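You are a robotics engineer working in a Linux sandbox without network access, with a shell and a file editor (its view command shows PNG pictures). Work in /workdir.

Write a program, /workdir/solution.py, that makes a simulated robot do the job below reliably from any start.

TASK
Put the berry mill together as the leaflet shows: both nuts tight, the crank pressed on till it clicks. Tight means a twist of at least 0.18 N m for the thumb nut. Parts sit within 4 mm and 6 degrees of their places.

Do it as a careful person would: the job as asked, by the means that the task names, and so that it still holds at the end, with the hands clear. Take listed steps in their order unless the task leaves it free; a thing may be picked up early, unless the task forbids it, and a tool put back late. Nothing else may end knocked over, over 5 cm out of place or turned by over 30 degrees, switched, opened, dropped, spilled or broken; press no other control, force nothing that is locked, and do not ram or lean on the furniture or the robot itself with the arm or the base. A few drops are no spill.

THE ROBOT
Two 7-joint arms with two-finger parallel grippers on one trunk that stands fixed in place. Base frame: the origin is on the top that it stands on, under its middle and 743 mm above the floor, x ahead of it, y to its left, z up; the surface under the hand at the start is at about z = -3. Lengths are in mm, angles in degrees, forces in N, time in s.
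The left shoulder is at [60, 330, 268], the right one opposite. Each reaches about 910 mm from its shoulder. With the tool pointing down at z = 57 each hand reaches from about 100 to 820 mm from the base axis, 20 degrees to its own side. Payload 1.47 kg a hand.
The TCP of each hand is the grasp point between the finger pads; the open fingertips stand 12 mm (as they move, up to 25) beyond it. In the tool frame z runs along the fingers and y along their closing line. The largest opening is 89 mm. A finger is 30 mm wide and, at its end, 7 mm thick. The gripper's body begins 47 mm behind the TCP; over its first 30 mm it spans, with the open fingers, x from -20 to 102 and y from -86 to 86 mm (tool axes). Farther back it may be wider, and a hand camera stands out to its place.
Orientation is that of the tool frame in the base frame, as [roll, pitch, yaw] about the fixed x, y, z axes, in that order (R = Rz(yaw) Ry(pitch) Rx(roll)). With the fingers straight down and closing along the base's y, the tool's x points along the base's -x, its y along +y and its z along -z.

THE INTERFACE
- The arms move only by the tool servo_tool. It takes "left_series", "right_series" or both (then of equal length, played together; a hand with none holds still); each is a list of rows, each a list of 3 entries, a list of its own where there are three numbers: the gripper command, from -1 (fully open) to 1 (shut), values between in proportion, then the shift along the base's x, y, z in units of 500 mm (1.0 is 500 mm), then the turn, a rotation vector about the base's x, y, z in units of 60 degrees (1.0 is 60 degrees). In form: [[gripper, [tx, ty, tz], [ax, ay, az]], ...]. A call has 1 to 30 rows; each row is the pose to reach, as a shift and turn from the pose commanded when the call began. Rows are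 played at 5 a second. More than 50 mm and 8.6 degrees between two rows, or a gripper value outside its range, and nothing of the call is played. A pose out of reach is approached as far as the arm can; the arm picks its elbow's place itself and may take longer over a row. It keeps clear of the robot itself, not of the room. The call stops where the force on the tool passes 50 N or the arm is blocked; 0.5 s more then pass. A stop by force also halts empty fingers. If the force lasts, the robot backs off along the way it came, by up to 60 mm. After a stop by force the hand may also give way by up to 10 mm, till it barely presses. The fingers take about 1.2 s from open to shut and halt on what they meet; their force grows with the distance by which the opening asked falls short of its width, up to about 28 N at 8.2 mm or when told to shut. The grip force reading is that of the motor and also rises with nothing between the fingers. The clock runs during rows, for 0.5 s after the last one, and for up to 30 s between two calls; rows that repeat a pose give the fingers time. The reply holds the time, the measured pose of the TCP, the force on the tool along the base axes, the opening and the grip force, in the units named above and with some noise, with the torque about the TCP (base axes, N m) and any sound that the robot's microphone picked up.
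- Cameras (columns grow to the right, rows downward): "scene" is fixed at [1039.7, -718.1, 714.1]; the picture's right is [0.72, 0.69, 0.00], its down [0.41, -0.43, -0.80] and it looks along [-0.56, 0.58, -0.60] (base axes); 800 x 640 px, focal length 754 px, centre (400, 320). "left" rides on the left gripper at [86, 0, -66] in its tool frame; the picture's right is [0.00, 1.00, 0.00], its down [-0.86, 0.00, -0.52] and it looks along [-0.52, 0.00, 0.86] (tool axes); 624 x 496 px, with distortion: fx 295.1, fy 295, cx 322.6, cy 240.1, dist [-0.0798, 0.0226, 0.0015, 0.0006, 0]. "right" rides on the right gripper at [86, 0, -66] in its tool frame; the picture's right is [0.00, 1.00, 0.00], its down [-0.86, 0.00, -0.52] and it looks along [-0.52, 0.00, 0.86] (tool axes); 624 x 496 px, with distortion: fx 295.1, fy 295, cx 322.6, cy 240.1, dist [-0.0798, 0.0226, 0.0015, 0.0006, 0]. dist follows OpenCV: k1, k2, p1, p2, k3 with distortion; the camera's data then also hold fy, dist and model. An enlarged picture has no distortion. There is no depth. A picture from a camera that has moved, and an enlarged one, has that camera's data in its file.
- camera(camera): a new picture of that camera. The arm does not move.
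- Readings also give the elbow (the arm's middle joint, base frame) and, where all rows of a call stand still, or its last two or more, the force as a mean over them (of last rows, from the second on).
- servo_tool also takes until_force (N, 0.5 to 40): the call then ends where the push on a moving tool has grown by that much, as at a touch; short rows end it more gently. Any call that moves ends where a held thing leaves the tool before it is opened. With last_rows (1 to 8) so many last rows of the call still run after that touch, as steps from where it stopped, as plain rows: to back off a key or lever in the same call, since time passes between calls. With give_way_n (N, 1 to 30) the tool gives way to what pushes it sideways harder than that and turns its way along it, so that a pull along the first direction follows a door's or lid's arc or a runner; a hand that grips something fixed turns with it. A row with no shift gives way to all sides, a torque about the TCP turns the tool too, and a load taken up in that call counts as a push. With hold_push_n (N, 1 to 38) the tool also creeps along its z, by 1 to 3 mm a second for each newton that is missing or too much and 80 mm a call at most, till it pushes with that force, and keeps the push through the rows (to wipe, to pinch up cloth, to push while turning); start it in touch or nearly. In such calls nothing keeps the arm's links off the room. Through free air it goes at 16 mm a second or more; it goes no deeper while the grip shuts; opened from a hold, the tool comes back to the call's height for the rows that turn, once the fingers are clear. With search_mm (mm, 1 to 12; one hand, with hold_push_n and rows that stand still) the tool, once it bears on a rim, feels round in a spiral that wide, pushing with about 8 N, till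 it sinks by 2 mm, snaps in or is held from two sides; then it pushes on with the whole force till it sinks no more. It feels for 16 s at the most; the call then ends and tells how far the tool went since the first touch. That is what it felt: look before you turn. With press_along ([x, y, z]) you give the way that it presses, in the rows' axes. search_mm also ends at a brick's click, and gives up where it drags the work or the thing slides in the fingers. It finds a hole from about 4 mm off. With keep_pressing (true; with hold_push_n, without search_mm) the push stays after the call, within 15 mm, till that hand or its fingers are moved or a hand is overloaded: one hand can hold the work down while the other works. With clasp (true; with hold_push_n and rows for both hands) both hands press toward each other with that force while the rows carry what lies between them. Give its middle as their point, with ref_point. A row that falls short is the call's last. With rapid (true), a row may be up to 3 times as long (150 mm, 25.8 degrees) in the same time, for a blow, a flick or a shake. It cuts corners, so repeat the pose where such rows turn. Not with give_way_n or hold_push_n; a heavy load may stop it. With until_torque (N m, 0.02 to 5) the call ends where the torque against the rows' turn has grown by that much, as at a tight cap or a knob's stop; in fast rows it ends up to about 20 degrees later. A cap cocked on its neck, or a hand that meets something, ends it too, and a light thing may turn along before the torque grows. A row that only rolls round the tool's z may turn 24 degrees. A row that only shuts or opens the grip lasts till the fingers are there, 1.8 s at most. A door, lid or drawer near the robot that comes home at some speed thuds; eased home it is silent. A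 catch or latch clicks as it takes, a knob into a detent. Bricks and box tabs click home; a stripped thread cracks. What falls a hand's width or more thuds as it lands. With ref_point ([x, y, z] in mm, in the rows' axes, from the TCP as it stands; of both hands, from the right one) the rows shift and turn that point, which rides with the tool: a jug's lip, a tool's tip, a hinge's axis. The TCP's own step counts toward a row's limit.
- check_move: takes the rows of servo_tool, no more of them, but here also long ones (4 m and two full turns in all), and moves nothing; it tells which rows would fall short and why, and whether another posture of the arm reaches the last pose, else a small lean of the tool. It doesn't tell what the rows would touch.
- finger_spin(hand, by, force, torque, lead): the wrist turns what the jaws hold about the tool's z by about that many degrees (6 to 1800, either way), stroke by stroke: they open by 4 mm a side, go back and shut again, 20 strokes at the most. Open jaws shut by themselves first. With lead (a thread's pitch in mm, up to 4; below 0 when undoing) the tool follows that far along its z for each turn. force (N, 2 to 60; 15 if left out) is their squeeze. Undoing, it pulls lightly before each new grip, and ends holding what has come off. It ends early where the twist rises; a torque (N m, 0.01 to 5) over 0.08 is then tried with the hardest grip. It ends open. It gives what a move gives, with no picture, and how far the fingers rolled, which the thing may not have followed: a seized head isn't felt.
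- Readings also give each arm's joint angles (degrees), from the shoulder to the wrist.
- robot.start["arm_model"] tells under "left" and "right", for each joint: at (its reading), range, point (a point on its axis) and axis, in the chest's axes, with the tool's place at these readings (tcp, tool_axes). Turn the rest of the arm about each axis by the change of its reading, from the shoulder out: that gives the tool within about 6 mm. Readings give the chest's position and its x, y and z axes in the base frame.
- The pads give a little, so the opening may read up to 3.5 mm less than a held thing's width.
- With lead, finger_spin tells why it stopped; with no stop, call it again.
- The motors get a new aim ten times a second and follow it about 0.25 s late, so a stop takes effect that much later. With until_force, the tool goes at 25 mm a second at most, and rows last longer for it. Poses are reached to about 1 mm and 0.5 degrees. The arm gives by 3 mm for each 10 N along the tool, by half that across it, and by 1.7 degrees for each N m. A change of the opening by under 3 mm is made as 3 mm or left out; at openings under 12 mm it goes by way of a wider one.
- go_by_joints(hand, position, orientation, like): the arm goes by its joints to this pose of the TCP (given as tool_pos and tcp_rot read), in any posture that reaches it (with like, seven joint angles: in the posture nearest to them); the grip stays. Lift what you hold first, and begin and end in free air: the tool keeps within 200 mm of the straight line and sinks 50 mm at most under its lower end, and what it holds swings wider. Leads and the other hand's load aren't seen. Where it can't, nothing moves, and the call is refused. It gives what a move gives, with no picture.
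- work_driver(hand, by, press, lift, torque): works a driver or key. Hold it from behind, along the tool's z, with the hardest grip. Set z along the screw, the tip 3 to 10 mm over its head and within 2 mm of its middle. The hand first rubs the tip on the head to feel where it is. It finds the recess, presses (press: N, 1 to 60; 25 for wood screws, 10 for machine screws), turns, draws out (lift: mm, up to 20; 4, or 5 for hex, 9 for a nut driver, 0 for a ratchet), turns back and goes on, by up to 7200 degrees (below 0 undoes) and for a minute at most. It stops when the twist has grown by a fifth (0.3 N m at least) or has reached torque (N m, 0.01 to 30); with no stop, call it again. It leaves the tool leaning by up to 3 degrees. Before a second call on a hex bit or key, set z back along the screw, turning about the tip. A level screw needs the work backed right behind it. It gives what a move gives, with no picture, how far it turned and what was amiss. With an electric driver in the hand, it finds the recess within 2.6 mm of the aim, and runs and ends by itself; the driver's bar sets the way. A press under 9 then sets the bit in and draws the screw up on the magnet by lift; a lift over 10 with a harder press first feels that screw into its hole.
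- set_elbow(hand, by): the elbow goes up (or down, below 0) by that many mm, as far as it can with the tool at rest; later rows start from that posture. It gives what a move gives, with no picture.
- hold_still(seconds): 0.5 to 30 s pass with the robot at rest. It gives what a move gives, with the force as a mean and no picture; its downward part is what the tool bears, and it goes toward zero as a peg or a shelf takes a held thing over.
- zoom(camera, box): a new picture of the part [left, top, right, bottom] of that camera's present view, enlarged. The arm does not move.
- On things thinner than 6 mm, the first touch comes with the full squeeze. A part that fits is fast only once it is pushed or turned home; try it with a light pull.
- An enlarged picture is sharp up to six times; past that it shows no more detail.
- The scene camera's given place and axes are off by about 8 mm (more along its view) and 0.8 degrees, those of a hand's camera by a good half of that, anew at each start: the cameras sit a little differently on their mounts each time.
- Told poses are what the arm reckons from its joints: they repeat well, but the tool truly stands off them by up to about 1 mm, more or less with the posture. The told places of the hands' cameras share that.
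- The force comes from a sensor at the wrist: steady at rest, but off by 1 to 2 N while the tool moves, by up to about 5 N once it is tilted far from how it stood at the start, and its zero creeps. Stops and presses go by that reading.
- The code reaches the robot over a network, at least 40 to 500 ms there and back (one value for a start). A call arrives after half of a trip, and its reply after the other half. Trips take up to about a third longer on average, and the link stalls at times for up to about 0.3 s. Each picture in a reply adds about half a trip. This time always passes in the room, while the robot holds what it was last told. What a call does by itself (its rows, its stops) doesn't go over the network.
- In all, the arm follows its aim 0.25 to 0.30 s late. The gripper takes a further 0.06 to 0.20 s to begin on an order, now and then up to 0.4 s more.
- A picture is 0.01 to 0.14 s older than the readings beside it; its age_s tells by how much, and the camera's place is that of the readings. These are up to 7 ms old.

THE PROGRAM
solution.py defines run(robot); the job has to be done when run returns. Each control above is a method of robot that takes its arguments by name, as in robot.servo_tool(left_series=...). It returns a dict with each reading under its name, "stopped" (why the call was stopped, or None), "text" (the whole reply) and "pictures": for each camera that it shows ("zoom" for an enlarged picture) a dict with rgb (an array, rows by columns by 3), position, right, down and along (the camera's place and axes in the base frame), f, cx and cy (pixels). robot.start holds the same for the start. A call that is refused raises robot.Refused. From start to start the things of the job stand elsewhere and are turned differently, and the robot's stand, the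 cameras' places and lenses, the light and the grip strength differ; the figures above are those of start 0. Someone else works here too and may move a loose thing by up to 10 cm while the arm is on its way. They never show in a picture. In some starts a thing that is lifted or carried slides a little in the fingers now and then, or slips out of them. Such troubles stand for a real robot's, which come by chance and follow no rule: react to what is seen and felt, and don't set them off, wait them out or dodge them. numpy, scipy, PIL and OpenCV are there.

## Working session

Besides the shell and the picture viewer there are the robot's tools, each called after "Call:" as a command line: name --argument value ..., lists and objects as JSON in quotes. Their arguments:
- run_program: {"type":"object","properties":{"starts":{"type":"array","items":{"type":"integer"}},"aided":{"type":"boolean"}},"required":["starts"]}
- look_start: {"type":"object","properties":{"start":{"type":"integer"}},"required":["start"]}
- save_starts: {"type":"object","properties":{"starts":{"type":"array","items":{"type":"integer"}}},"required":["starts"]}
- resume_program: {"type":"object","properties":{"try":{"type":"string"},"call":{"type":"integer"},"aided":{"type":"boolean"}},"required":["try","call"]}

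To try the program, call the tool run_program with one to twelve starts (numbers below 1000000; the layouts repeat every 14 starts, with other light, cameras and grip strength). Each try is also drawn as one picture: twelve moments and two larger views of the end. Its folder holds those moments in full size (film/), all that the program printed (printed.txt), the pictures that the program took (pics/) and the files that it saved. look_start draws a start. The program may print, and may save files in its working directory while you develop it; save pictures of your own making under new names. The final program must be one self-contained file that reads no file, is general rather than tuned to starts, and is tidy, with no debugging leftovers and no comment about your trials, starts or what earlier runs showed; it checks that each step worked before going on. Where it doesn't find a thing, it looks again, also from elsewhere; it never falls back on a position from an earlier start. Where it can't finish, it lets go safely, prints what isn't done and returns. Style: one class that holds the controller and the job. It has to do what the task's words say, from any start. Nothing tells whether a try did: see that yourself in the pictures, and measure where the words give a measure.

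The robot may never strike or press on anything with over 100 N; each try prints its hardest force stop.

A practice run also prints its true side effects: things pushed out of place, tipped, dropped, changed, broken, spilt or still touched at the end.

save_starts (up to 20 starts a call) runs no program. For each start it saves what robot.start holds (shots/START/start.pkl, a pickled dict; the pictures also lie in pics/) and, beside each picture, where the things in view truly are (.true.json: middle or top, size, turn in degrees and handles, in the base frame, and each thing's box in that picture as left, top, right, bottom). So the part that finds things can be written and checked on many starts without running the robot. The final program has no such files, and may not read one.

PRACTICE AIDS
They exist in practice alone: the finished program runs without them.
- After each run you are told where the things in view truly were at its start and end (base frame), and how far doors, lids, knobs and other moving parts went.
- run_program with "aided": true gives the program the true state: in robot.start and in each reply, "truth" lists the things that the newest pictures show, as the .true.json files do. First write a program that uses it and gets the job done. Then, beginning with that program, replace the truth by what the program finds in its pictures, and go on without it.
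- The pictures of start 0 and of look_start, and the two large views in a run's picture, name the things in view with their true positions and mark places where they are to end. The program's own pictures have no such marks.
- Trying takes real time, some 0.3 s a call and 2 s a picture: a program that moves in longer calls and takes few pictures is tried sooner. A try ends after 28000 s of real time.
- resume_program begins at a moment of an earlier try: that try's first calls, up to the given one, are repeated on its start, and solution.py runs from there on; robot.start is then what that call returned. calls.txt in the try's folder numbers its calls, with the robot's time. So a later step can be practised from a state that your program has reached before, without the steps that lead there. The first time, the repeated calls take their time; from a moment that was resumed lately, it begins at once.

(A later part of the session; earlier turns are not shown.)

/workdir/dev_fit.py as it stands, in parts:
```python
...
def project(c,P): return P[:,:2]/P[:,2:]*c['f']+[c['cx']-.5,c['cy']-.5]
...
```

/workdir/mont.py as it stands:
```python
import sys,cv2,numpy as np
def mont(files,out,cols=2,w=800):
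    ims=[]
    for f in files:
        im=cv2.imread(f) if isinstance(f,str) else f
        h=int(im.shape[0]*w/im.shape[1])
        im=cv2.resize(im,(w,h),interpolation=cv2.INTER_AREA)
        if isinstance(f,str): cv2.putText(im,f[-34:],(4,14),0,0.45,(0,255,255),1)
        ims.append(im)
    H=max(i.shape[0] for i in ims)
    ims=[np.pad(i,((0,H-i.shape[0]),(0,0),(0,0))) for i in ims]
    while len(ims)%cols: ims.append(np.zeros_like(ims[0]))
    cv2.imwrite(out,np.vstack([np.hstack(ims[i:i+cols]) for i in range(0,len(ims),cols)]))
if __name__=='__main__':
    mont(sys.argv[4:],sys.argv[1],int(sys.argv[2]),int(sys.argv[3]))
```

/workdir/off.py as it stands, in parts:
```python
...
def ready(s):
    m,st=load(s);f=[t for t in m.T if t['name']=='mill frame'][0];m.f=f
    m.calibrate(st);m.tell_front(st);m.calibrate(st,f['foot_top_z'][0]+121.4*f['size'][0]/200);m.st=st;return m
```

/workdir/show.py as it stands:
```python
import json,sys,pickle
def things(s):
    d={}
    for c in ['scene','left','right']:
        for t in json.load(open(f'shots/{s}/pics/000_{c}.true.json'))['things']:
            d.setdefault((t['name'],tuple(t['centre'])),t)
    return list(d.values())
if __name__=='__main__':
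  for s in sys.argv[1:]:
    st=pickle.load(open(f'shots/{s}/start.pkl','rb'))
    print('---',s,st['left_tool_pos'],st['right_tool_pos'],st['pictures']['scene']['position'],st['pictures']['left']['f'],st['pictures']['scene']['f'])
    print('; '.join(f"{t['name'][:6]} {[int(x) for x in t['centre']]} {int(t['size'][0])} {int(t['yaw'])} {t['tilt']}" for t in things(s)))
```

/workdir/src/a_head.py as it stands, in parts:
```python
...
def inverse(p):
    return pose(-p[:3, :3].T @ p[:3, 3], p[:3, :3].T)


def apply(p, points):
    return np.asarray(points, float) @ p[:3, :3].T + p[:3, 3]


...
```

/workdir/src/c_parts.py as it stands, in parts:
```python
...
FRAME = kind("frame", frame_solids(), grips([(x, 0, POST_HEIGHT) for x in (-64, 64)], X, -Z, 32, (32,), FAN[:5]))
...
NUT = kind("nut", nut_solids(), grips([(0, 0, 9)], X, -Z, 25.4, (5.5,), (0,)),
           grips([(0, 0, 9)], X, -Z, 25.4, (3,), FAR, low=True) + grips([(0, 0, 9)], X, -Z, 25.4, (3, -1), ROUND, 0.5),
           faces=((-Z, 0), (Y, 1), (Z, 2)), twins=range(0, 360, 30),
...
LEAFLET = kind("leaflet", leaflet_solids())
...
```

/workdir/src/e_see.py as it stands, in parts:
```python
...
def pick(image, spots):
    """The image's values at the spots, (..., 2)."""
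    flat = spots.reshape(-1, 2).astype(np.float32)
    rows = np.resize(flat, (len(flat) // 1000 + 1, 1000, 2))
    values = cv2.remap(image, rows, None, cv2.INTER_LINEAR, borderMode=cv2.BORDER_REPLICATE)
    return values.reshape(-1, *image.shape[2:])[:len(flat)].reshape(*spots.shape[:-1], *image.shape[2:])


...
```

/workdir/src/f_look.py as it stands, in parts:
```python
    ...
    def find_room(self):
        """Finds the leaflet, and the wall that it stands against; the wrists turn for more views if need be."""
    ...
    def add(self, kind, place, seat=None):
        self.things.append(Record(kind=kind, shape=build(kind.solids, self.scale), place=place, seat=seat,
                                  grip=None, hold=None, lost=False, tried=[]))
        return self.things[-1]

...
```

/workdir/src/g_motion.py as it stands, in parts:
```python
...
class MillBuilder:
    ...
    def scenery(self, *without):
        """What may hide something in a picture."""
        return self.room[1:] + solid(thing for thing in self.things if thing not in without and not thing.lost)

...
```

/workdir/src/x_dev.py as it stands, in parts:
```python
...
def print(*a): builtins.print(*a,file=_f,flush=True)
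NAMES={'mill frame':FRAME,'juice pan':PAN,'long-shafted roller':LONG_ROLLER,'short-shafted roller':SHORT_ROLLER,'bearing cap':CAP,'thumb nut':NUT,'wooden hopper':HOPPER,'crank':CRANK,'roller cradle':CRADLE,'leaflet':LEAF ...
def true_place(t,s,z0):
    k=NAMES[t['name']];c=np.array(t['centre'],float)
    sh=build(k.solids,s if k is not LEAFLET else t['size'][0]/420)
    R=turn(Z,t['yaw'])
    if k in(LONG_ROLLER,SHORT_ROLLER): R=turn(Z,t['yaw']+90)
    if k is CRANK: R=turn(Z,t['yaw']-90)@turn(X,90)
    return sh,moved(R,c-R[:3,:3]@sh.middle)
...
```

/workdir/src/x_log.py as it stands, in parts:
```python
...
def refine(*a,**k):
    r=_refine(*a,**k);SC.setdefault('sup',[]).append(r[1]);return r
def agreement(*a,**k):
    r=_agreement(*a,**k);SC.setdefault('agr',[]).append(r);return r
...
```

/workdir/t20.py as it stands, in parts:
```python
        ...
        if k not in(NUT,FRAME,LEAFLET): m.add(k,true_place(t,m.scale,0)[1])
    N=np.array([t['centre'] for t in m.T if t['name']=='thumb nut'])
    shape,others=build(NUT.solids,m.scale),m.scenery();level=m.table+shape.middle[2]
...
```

View /workdir/v/a.png

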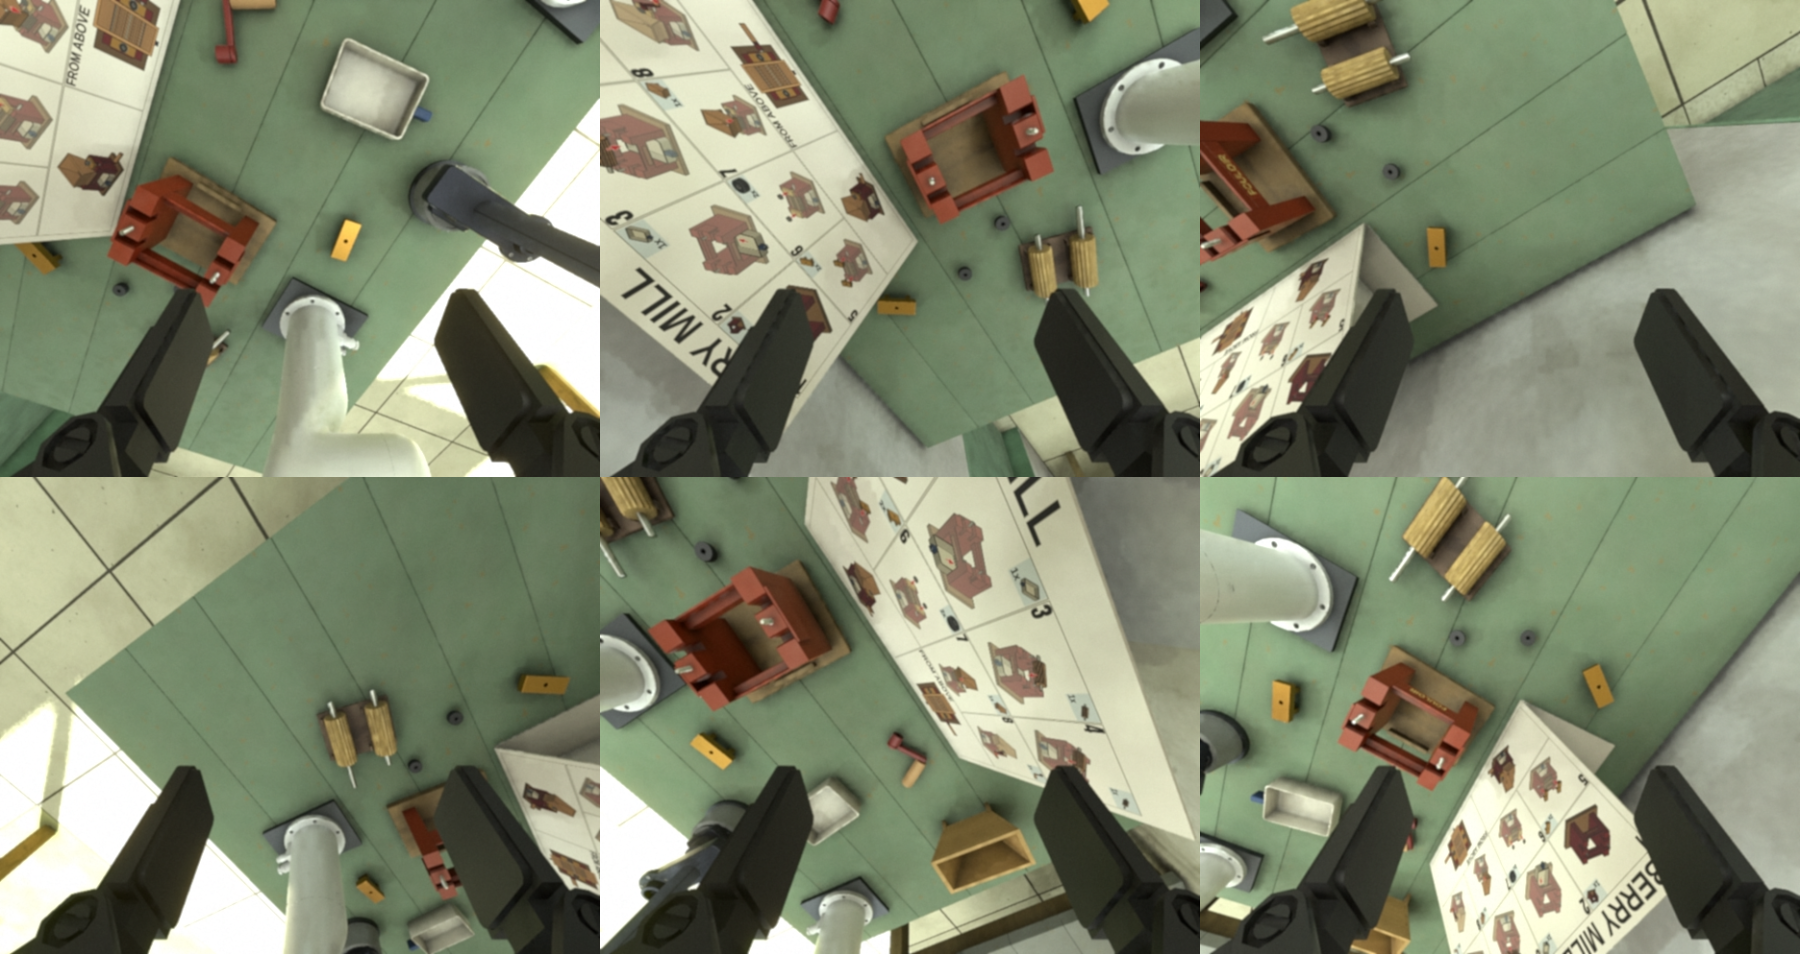

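```bash
cd /workdir && cat > t21.py <<'EOF'
exec(open('off.py').read())
from mont import mont
ims=[]
for s in map(int,sys.argv[1:]):
    m=ready(s);m.find_room()
    for t in m.T:
        k=NAMES[t['name']]
        if k not in(NUT,FRAME,LEAFLET): m.add(k,true_place(t,m.scale,0)[1])
    for t in m.T:
      if t['name']=='thumb nut':
        sh,p=true_place(t,m.scale,0);out=[];V=[v for v in m.views if agreement(v,sh,p,m.scenery())[1]>.9 and v.camera!='scene']
        V.sort(key=lambda v:np.linalg.norm(v.place[:3,3]-p[:3,3]))
        for v in V[:3]:
            q,sup=refine([v],sh,p,(4,4,.5,.1,.1,.1),m.scenery(),(4,3,2));a=agreement(v,sh,q)[0];c=project(v,apply(inverse(v.place),apply(q,(8,0,15))))
            out.append((round(sup,2),round(float(a),2),(pick(v.tint,c[None])[0]-v.table).round(2).tolist()))
            im=cv2.getRectSubPix(v.rgb[...,::-1].copy(),(50,40),tuple(map(float,c)));im=cv2.resize(im,(200,160));cv2.putText(im,f'{s} {sup:.2f} {a:.2f}',(2,15),0,.5,(0,255,255),1);ims.append(im)
        print(s,[(float(a),b,np.round(c,2).tolist()) for a,b,c in out])
mont(ims,'v/a.png',6,200)
EOF
export OMP_NUM_THREADS=1 OPENBLAS_NUM_THREADS=1; python t21.py 3 7 8 10
```

```text
3 [(0.97, 0.8, [0.08, 0.18, -0.3]), (1.0, 0.79, [0.08, 0.18, -0.3]), (1.0, 0.74, [0.07, 0.16, -0.24])]
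3 [(0.31, 0.68, [-0.0, 0.02, -0.26]), (0.81, 0.89, [0.08, 0.17, -0.66]), (0.93, 0.92, [0.08, 0.2, -0.5])]
7 [(0.86, 0.81, [0.13, 0.22, -0.27]), (0.81, 0.98, [0.13, 0.18, -0.71]), (0.9, 0.93, [0.12, 0.2, -0.54])]
7 [(0.86, 0.94, [0.11, 0.19, -0.54]), (0.97, 0.9, [0.08, 0.14, -0.48]), (1.0, 0.85, [0.06, 0.12, -0.34])]
8 [(0.43, 0.31, [-0.0, 0.01, 0.26]), (0.46, 0.54, [-0.02, 0.0, -0.03]), (0.54, 0.46, [-0.01, 0.01, -0.05])]
8 [(1.0, 0.93, [0.08, 0.12, -0.68]), (0.97, 0.95, [0.09, 0.14, -0.62]), (0.54, 0.7, [0.05, 0.06, -0.81])]
10 [(1.0, 0.78, [0.08, 0.22, -0.23]), (1.0, 0.96, [0.06, 0.23, -0.57]), (1.0, 0.9, [0.04, 0.15, -0.42])]
10 [(1.0, 0.87, [0.07, 0.25, -0.35]), (1.0, 0.92, [0.07, 0.27, -0.55]), (0.0, 0.76, [0.03, 0.16, -0.12])]
```

View /workdir/v/a.png

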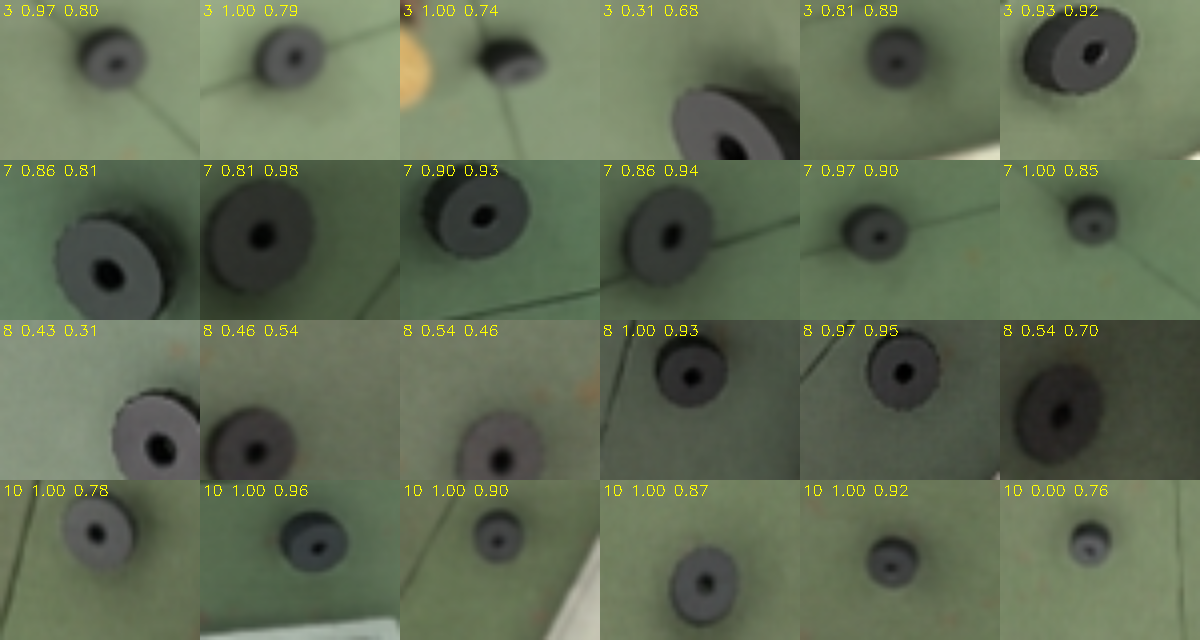

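```bash
cd /workdir && wc -l src/*.py && cat mk.sh && cat src/a_head.py src/b_solid.py
```

```text
    24 src/_x.py
    83 src/a_head.py
   116 src/b_solid.py
   154 src/c_parts.py
   230 src/d_arm.py
    35 src/e1.py
   358 src/e_see.py
   337 src/f_look.py
   279 src/g_motion.py
   240 src/h_handle.py
   251 src/i_job.py
     1 src/x0.py
    43 src/x1.py
    15 src/x10.py
     3 src/x11.py
    17 src/x2.py
    32 src/x3.py
    21 src/x4.py
    23 src/x5.py
    28 src/x6.py
    14 src/x7.py
    22 src/x8.py
     5 src/x9.py
    62 src/x_dev.py
    19 src/x_exp.py
    77 src/x_log.py
    43 src/xb.py
    47 src/xk.py
     4 src/z_run.py
  2583 total
#!/bin/bash
# mk.sh EXPERIMENT : builds a dev solution.py
cd /workdir/src; cat a_head.py b_solid.py c_parts.py d_arm.py $(ls e_see.py 2>/dev/null) g_motion.py f_look.py h_handle.py $(ls i_job.py 2>/dev/null) x_dev.py $1 > ../solution.py
"""Puts the berry mill together: pan, rollers, caps, nuts, hopper, crank.

Lengths are in mm, angles in degrees, forces in N. A pose is a 4x4 matrix.
"""
import contextlib
import itertools
from types import SimpleNamespace

import cv2
import numpy as np
from scipy import ndimage, optimize
from scipy.sparse import csgraph
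from scipy.spatial.transform import Rotation

HANDS = ("left", "right")
X, Y, Z = np.eye(3)
Record = type("Record", (SimpleNamespace,), {"__eq__": object.__eq__, "__ne__": object.__ne__,
                                             "__hash__": object.__hash__})  # compared by identity


# ------------------------------------------------------------------ poses

def pose(position=(0, 0, 0), rotation=np.eye(3)):
    result = np.eye(4)
    result[:3, :3], result[:3, 3] = rotation, position
    return result


def shift(x=0.0, y=0.0, z=0.0):
    return pose((x, y, z))


def turn(axis, angle):
    return pose(rotation=Rotation.from_rotvec(np.radians(angle) * np.asarray(axis, float)).as_matrix())


def nudge(step):
    """The pose given by a shift and a rotation vector, six numbers."""
    return pose(step[:3], Rotation.from_rotvec(step[3:], degrees=True).as_matrix())


def inverse(p):
    return pose(-p[:3, :3].T @ p[:3, 3], p[:3, :3].T)


def apply(p, points):
    return np.asarray(points, float) @ p[:3, :3].T + p[:3, 3]


def unit(v):
    return v / np.maximum(np.linalg.norm(v, axis=-1, keepdims=True), 1e-9)


def bearing(v):
    return float(np.degrees(np.arctan2(v[1], v[0])))


def wrap(angle):
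    return (angle + 180) % 360 - 180


def gap(a, b):
    """Shift and rotation vector, in the outer axes, that lead from pose a to pose b."""
    spin = Rotation.from_matrix(b[:3, :3] @ a[:3, :3].T).as_rotvec(degrees=True)
    return np.r_[b[:3, 3] - a[:3, 3], spin]


def apart(a, b):
    """Distance and angle between two poses."""
    step = gap(a, b)
    return np.linalg.norm(step[:3]), np.linalg.norm(step[3:])


def blend(a, b, share):
    step = gap(a, b) * share
    return pose(a[:3, 3] + step[:3], nudge(step)[:3, :3] @ a[:3, :3])


def moved(p, offset):
    """The pose shifted along the outer axes."""
    return pose(offset) @ p


# ----------------------------------------------------------------- solids

TABLE, RED, WOOD, BRASS, BLACK, WHITE, BLUE, STEEL, BROWN, HOLE, ROBOT = range(11)


def prism(outline, axis, low, high, stuff, smooth=False):
    """A convex outline (in the two axes that follow `axis`) drawn out from low to high."""
    outline = np.asarray(outline, float)
    ends = [np.c_[np.full(len(outline), level), outline] for level in (low, high)]
    return Record(corners=np.roll(np.vstack(ends), axis, axis=1), stuff=stuff, smooth=smooth)


def box(x, y, z, stuff):
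    return prism([(x[0], y[0]), (x[1], y[0]), (x[1], y[1]), (x[0], y[1])], 2, z[0], z[1], stuff)


def circle(radius, centre=(0, 0), sides=20):
    angle = np.arange(sides) * 2 * np.pi / sides
    return np.c_[np.cos(angle), np.sin(angle)] * radius * (1 + 3.3 / sides ** 2) + centre


def rod(axis, centre, radius, low, high, stuff, sides=20):
    return prism(circle(radius, centre, sides), axis, low, high, stuff, smooth=True)


def build(solids, scale=1.0):
    """Gathers convex solids into the arrays that ray casting and edge finding need."""
    corners, normals, levels, first, stuff, edges, faces, smooth = ([] for _ in range(8))
    for solid in solids:
        points = solid.corners * scale
        count, base, face = len(points) // 2, len(corners), len(normals)
        first.append(face)
        spans = [(i, (i + 1) % count, i + count) for i in range(count)]
        spans += [(o, o + count // 3, o + 2 * count // 3) for o in (0, count)]
        for a, b, c in spans:
            normal = unit(np.cross(points[b] - points[a], points[c] - points[a]))
            normal *= np.sign(normal @ (points[a] - points.mean(0)))
            normals.append(normal)
            levels.append(normal @ points[a])
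            stuff.append(solid.stuff)
        for i in range(count):
            a, b = base + i, base + (i + 1) % count
            edges += [(a, b), (a + count, b + count), (a, a + count)]
            faces += [(face + i, face + count), (face + i, face + count + 1),
                      (face + i, face + (i - 1) % count)]
            smooth += [False, False, solid.smooth]
        corners.extend(points)
    corners = np.array(corners)
    lows, highs = (np.array([end(solid.corners, 0) for solid in solids]) * scale for end in (np.min, np.max))
    middle = (corners.min(0) + corners.max(0)) / 2
    return Record(corners=corners, normals=np.array(normals), levels=np.array(levels),
                  first=np.array(first), stuff=np.array(stuff), edges=np.array(edges),
                  faces=np.array(faces), smooth=np.array(smooth), lows=lows, highs=highs, middle=middle,
                  radius=np.linalg.norm(corners - middle, axis=1).max())


def cast(bodies, origin, rays):
    """First hit of each ray on the (shape, pose) bodies: ray lengths, normals, stuffs, body numbers."""
    depth, normal = np.full(len(rays), 1e6), np.zeros((len(rays), 3))
    stuff, owner = np.full(len(rays), TABLE), np.full(len(rays), -1)
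    for number, (shape, place) in enumerate(bodies):
        start, ways = apply(inverse(place), origin), rays @ place[:3, :3]
        aside = np.linalg.norm(np.cross(unit(ways), shape.middle - start), axis=1)
        near = np.flatnonzero(aside < shape.radius)
        if not len(near):
            continue
        slope = (ways[near] @ shape.normals.T).astype(np.float32)
        slope[slope == 0] = 1e-12
        reach = (shape.levels - shape.normals @ start).astype(np.float32) / slope
        entering = np.where(slope < 0, reach, np.float32(-1e6))
        enter = np.maximum.reduceat(entering, shape.first, axis=1)
        leave = np.minimum.reduceat(np.where(slope > 0, reach, np.float32(1e6)), shape.first, axis=1)
        enter = np.where((enter < leave) & (enter > 0), enter, np.float32(1e6)).min(1)
        closer = enter < depth[near]
        face = (entering[closer] == enter[closer, None]).argmax(1)
        near = near[closer]
        depth[near], stuff[near], owner[near] = enter[closer], shape.stuff[face], number
        normal[near] = shape.normals[face] @ place[:3, :3].T
    return depth, normal, stuff, owner



def box_distance(points, low, high):
    return np.linalg.norm(np.maximum(np.maximum(low - points, points - high), 0), axis=-1)


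def body_gaps(centres, radii, bodies, enough=40.0):
    """Least gap, up to `enough`, between each of n sets of balls and the (shape, pose) bodies."""
    points, radii = centres.reshape(-1, 3), np.tile(radii, len(centres))
    gaps = np.full(len(points), enough)
    for shape, place in bodies:
        local = (points - place[:3, 3]) @ place[:3, :3]
        near = np.flatnonzero(box_distance(local, shape.lows.min(0), shape.highs.max(0)) - radii < gaps)
        for some in np.array_split(near, len(near) // 4000 + 1) if len(near) else ():
            planes = np.maximum.reduceat(local[some] @ shape.normals.T - shape.levels, shape.first, axis=1)
            boxes = box_distance(local[some, None], shape.lows, shape.highs)
            distance = np.where(planes < 0, planes, np.maximum(planes, boxes)).min(1)
            gaps[some] = np.minimum(gaps[some], distance - radii[some])
    return gaps.reshape(centres.shape[:2]).min(1)


def ball_gaps(centres, radii, others, other_radii):
    """Least gap between each of n sets of balls and other balls (one set, or one for each)."""
    squares = ((centres ** 2).sum(-1)[..., None] - 2 * centres @ others.swapaxes(-1, -2)
               + (others ** 2).sum(-1)[..., None, :])
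    return (np.sqrt(np.maximum(squares, 0)) - radii[:, None] - other_radii).min((1, 2))


def skin(shape, spacing=22.0):
    """Points along the edges of a shape, about `spacing` apart."""
    ends = shape.corners[shape.edges]
    points = np.vstack([np.linspace(a, b, int(np.linalg.norm(a - b) / spacing) + 2) for a, b in ends])
    points = points[np.argsort(-np.linalg.norm(points - shape.middle, axis=1))]
    return points[np.unique(np.round(points / spacing * 1.5), axis=0, return_index=True)[1]]
```

```bash
cd /workdir && cat src/c_parts.py
```

```text
# ------------------------------------------------------------------ parts
# Sizes are those of a mill with a 200 mm base; the common scale is measured at run time.
# The frame's x runs along the shafts toward the crank, and the pan enters from its -y.

USUAL_SCALE = 0.96
POST_HEIGHT = 121.4
FRAME_MARKS = [box((-40, 40), (60.5, 68), (12.5, 23), BROWN), box((-80, -76), (-33.8, -13.7), (85.5, 121), RED)]


def frame_solids():
    solids = []
    for side in (-1, 1):
        wall = (48 * side, 76 * side)
        solids += [box(wall, (-58, 58), (12.5, 93.6), RED), rod(2, (62 * side, 0), 3, POST_HEIGHT, 141.5, STEEL, 12)]
        solids += [box(wall, span, (93.6, POST_HEIGHT), RED) for span in ((-58, -27.5), (-13.9, 13.9), (27.5, 58))]
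        solids += [box((76 * side, 80 * side), (-13.7, 33.8), (85.5, 121), RED),
                   box((-48, 48), (43 * side, 58 * side), (82.4, 99), RED),
                   box((-48, 48), (55 * side, 58 * side), (99, 109.2), RED)]
    return solids + [box((-100, 100), (-75, 75), (0, 12.5), BROWN)] + FRAME_MARKS


def rounded(half_x, half_y, radius):
    angle = np.radians([90 * quarter + step for quarter in range(4) for step in (0, 45, 90)])
    signs = np.repeat([(1, 1), (-1, 1), (-1, -1), (1, -1)], 3, axis=0)
    return signs * (half_x - radius, half_y - radius) + radius * np.c_[np.cos(angle), np.sin(angle)]


def pan_solids():
    outer, inner = rounded(45, 65, 7), rounded(42.5, 62.5, 4.5)
    walls = [prism([outer[i], outer[i - 1], inner[i - 1], inner[i]], 2, 0, 35, WHITE, True)
             for i in range(len(outer))]
    return walls + [prism(inner, 2, 0, 2.5, WHITE, True), box((-6.5, 6.5), (-91, -65), (16, 33), BLUE)]


def roller_solids(shaft_end, centre=(0, 0)):
    return [rod(0, centre, 19, -46, 46, WOOD), rod(0, centre, 6, -74, shaft_end, STEEL, 12)]


def cap_solids():
    legs = [box((-12.4, 12.4), (16.1 * side, 25.9 * side), (0, 14.8), BRASS) for side in (-1, 1)]
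    return legs + [box((-14, 14), (-36, 36), (14.8, 26.5), BRASS), rod(2, (0, 0), 3.6, 14.78, 26.52, BLACK, 12)]


def nut_solids():
    return [rod(2, (0, 0), 12.7, 3, 15.5, BLACK), rod(2, (0, 0), 9, 0, 3, BLACK),
            rod(2, (0, 0), 4.1, -0.02, 15.52, HOLE, 12)]


def hopper_solids():
    solids = []
    for s in (-1, 1):
        solids += [prism([(-51.3, 24.9), (51.3, 24.9), (86, 89.5), (-86, 89.5)], 0, 38 * s, 46 * s, WOOD),
                   prism([(44.4 * s, 24.9), (51.3 * s, 24.9), (86 * s, 89.5), (77.6 * s, 89.5)], 0, -38, 38, WOOD),
                   box((-46, 46), (44.4 * s, 52.8 * s), (0, 24.9), WOOD)]
    return solids


def crank_solids():
    return [rod(0, (0, 0), 11, 0, 27, RED), box((17.3, 27), (-5.5, 5.5), (-71, -9), RED),
            rod(0, (0, -64), 11, 27.3, 86, WOOD)]


def cradle_solids():
    return [box((-50, 50), (-65, 65), (0, 7.8), BROWN)]


def leaflet_solids():
    return [prism([(-96, 0), (-92, 0), (49, 265), (45, 265)], 0, -210, 210, WHITE),
            box((-210, 210), (-92, 96), (0, 2), WHITE)]


def grips(centres, closing, approach, width, depths, tilts, cost=0.0, low=False):
    """Ways to hold a part: the fingertips pass each centre by a depth, tilted about the closing line.
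    A low part is held by the pads' lower corners, which keeps tilted fingers off the table."""
    closing, approach = unit(np.array(closing, float)), unit(np.array(approach, float))
    found = []
    for centre, depth, tilt, side in itertools.product(centres, depths, tilts, (1, -1)):
        along = turn(closing, tilt)[:3, :3] @ approach
        tips = np.array(centre) + depth * along - 12 * low * (approach - (approach @ along) * along)
        found.append(Record(rotation=np.c_[np.cross(side * closing, along), side * closing, along], width=width,
                            tips=tips, cost=cost + (depths[0] - depth) / 8))
    return found


def kind(name, solids, grips=(), pinches=(), faces=((-Z, 0),), twins=(0,), seats=(), way=(), feel=4.0,
         search=0.0, after=()):
    """A kind of thing.

    grips, pinches: ways to hold it for fitting, and further ways that serve to move it or turn it over.
    faces: the sides that it can lie on, each with the number of flips that it needs before fitting.
    twins: turns about its z that leave it the same.
    seats, way: its places in the frame, and the offsets by which it comes there.
    feel, search: how far past the way's end the hand feels for the seat, and with what push it gropes for it.
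    after: moves in the tool's frame that the hand must be able to make there.
    """
    return Record(name=name, solids=solids, grips=list(grips), pinches=list(grips) + list(pinches), faces=faces,
                  twins=twins, seats=list(seats), way=list(way), feel=feel, search=search, after=list(after))


def roller(name, shaft_end, slot, drop, twins):
    return kind(name, roller_solids(shaft_end), grips([(0, 0, 0)], Y, -Z, 38, (5,), FAN[:5]),
                grips([(0, 0, 0)], Y, -Z, 38, (5,), FAN[5:]), twins=twins,
                seats=[shift(0, slot, 99.6)], way=[(0, 0, 85), (0, 0, 45), (0, 0, drop)], feel=0.0)


FAN = (0, 15, -15, 30, -30, 45, -45)
FAR = (30, -30, 45, -45, 60, -60, 70, -70)
ROUND = range(-180, 180, 15)
LEAN = np.array([0, -34.7, -64.6])
SLOPE = unit(np.array([0, 89.5, -33.2]))
STROKE = 170.0
FRAME = kind("frame", frame_solids(), grips([(x, 0, POST_HEIGHT) for x in (-64, 64)], X, -Z, 32, (32,), FAN[:5]))
PAN = kind("pan", pan_solids(), grips([(0, -83, 24)], X, -Z, 13, (8, 4), (0, 10, 20, 30, 40, 50, -15, -30)),
           grips([(0, -80, 24)], X, -Z, 13, (6,), ROUND, 0.5) + grips([(0, -80, 24.5)], Z, Y, 17, (6,), ROUND, 0.5)
           + grips([(x, y, 27) for x in (-43.7, 43.7) for y in (0, -35, 35)], X, -Z, 2.5, (10,), FAN, 2)
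           + grips([(0, 63.7, 27)], Y, -Z, 2.5, (10,), FAN, 2),
           faces=((-Z, 0), (Y, 1), (Z, 2), (X, 2), (-X, 2)), seats=[shift(0, -4.5, 12.5)],
           way=[(0, -130, 80), (0, -130, 22), (0, -65, 22), (0, -30, 5), (0, 0, 5)])
SHORT_ROLLER = roller("short roller", 74, 21, 8, (0, 180))
LONG_ROLLER = roller("long roller", 104, -21, 19, (0,))
CAP = kind("cap", cap_solids(),
           grips([(0, 0, 21)], X, -Z, 28, (4, 0), FAN) + grips([(0, 0, 21)], Y, -Z, 72, (4, 0), FAN[:5], 1),
           grips([(0, 0, 19)], X, -Z, 28, (3,), ROUND, 0.5) + grips([(0, 0, 20)], Y, -Z, 72, (4, 0), ROUND, 1),
           faces=((-Z, 0), (X, 1), (-X, 1), (Z, 2)), twins=(0, 180),
           seats=[shift(x, 0, 106.6) for x in (-62, 62)], way=[(0, 0, 85), (0, 0, 40), (0, 0, 0)], search=8)
NUT = kind("nut", nut_solids(), grips([(0, 0, 9)], X, -Z, 25.4, (5.5,), (0,)),
           grips([(0, 0, 9)], X, -Z, 25.4, (3,), FAR, low=True) + grips([(0, 0, 9)], X, -Z, 25.4, (3, -1), ROUND, 0.5),
           faces=((-Z, 0), (Y, 1), (Z, 2)), twins=range(0, 360, 30),
           seats=[shift(x, 0, 133.1) for x in (-62, 62)], way=[(0, 0, 70), (0, 0, 30), (0, 0, 9)], search=6,
           after=[turn(Z, share * STROKE) for share in (0.3, 0.65, 1, 0.5, 0)])
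HOPPER = kind("hopper", hopper_solids(),
              grips([(42, 0, 78)], X, -Z, 8, (14,), FAN)
              + grips([(42, y, 78) for y in (-40, 40)], X, -Z, 8, (14,), FAN, 1.5)
              + grips([(0, 76, 78.5)], np.cross(X, LEAN), LEAN, 7, (14,), FAN, 1.5),
              grips([(42, 0, 36)], X, Z, 8, (14,), ROUND, 0.5) + grips([(0, 48.6, 10)], Y, Z, 8.4, (8,), ROUND, 1.5),
              faces=((-Z, 0), (X, 1), (SLOPE, 1), (Z, 2)), twins=(0, 180),
              seats=[shift(0, 0, 100.3)], way=[(0, 0, 90), (0, 0, 50), (0, 0, 0)], search=5)
CRANK = kind("crank", crank_solids(),
             [grip for side in (Y, -Y) for grip in grips([(48, 0, -64)], Z, side, 22, (7, 4), FAN, low=True)],
             [grip for side in (Y, -Y) for grip in grips([(22.1, 0, -36)], X, side, 9.7, (4,), (0, *FAR), 0.5, True)
              + grips([(51.6, 0, -64)], X, side, 68.7, (4,), (0, *FAR), 1, True)],
             faces=((Y, 0), (-Y, 0)), seats=[shift(82, -21, 99.6) @ turn(X, angle) for angle in range(-90, 91, 15)],
             way=[(60, 0, 60), (45, 0, 0), (28, 0, 0), (0, 0, 0)], search=5)
FULL_CRADLE = kind("rollers", roller_solids(104, (-34.3, 26.8)) + roller_solids(74, (38, 26.8)) + cradle_solids())
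CRADLE = kind("cradle", cradle_solids(), twins=(0, 180))
IN_CRADLE = [(CRADLE, np.eye(4)), (LONG_ROLLER, shift(0, -34.3, 26.8)), (SHORT_ROLLER, shift(0, 38, 26.8))]
LEAFLET = kind("leaflet", leaflet_solids())
STEPS = [(PAN, PAN.seats), (SHORT_ROLLER, SHORT_ROLLER.seats), (LONG_ROLLER, LONG_ROLLER.seats),
         (CAP, CAP.seats[:1]), (CAP, CAP.seats[1:]), (NUT, NUT.seats[:1]), (NUT, NUT.seats[1:]),
         (HOPPER, HOPPER.seats), (CRANK, CRANK.seats)]
WORK_SPACE = [box((-135, 190), (-100, 100), (0, 100), ROBOT), box((-65, 65), (-280, 0), (0, 100), ROBOT)]
PRINTED = {44: (-107, 85), 120: (-154, -51, 51, 154), 196: (-154, -51, 51, 154)}  # its pictures, by height
```

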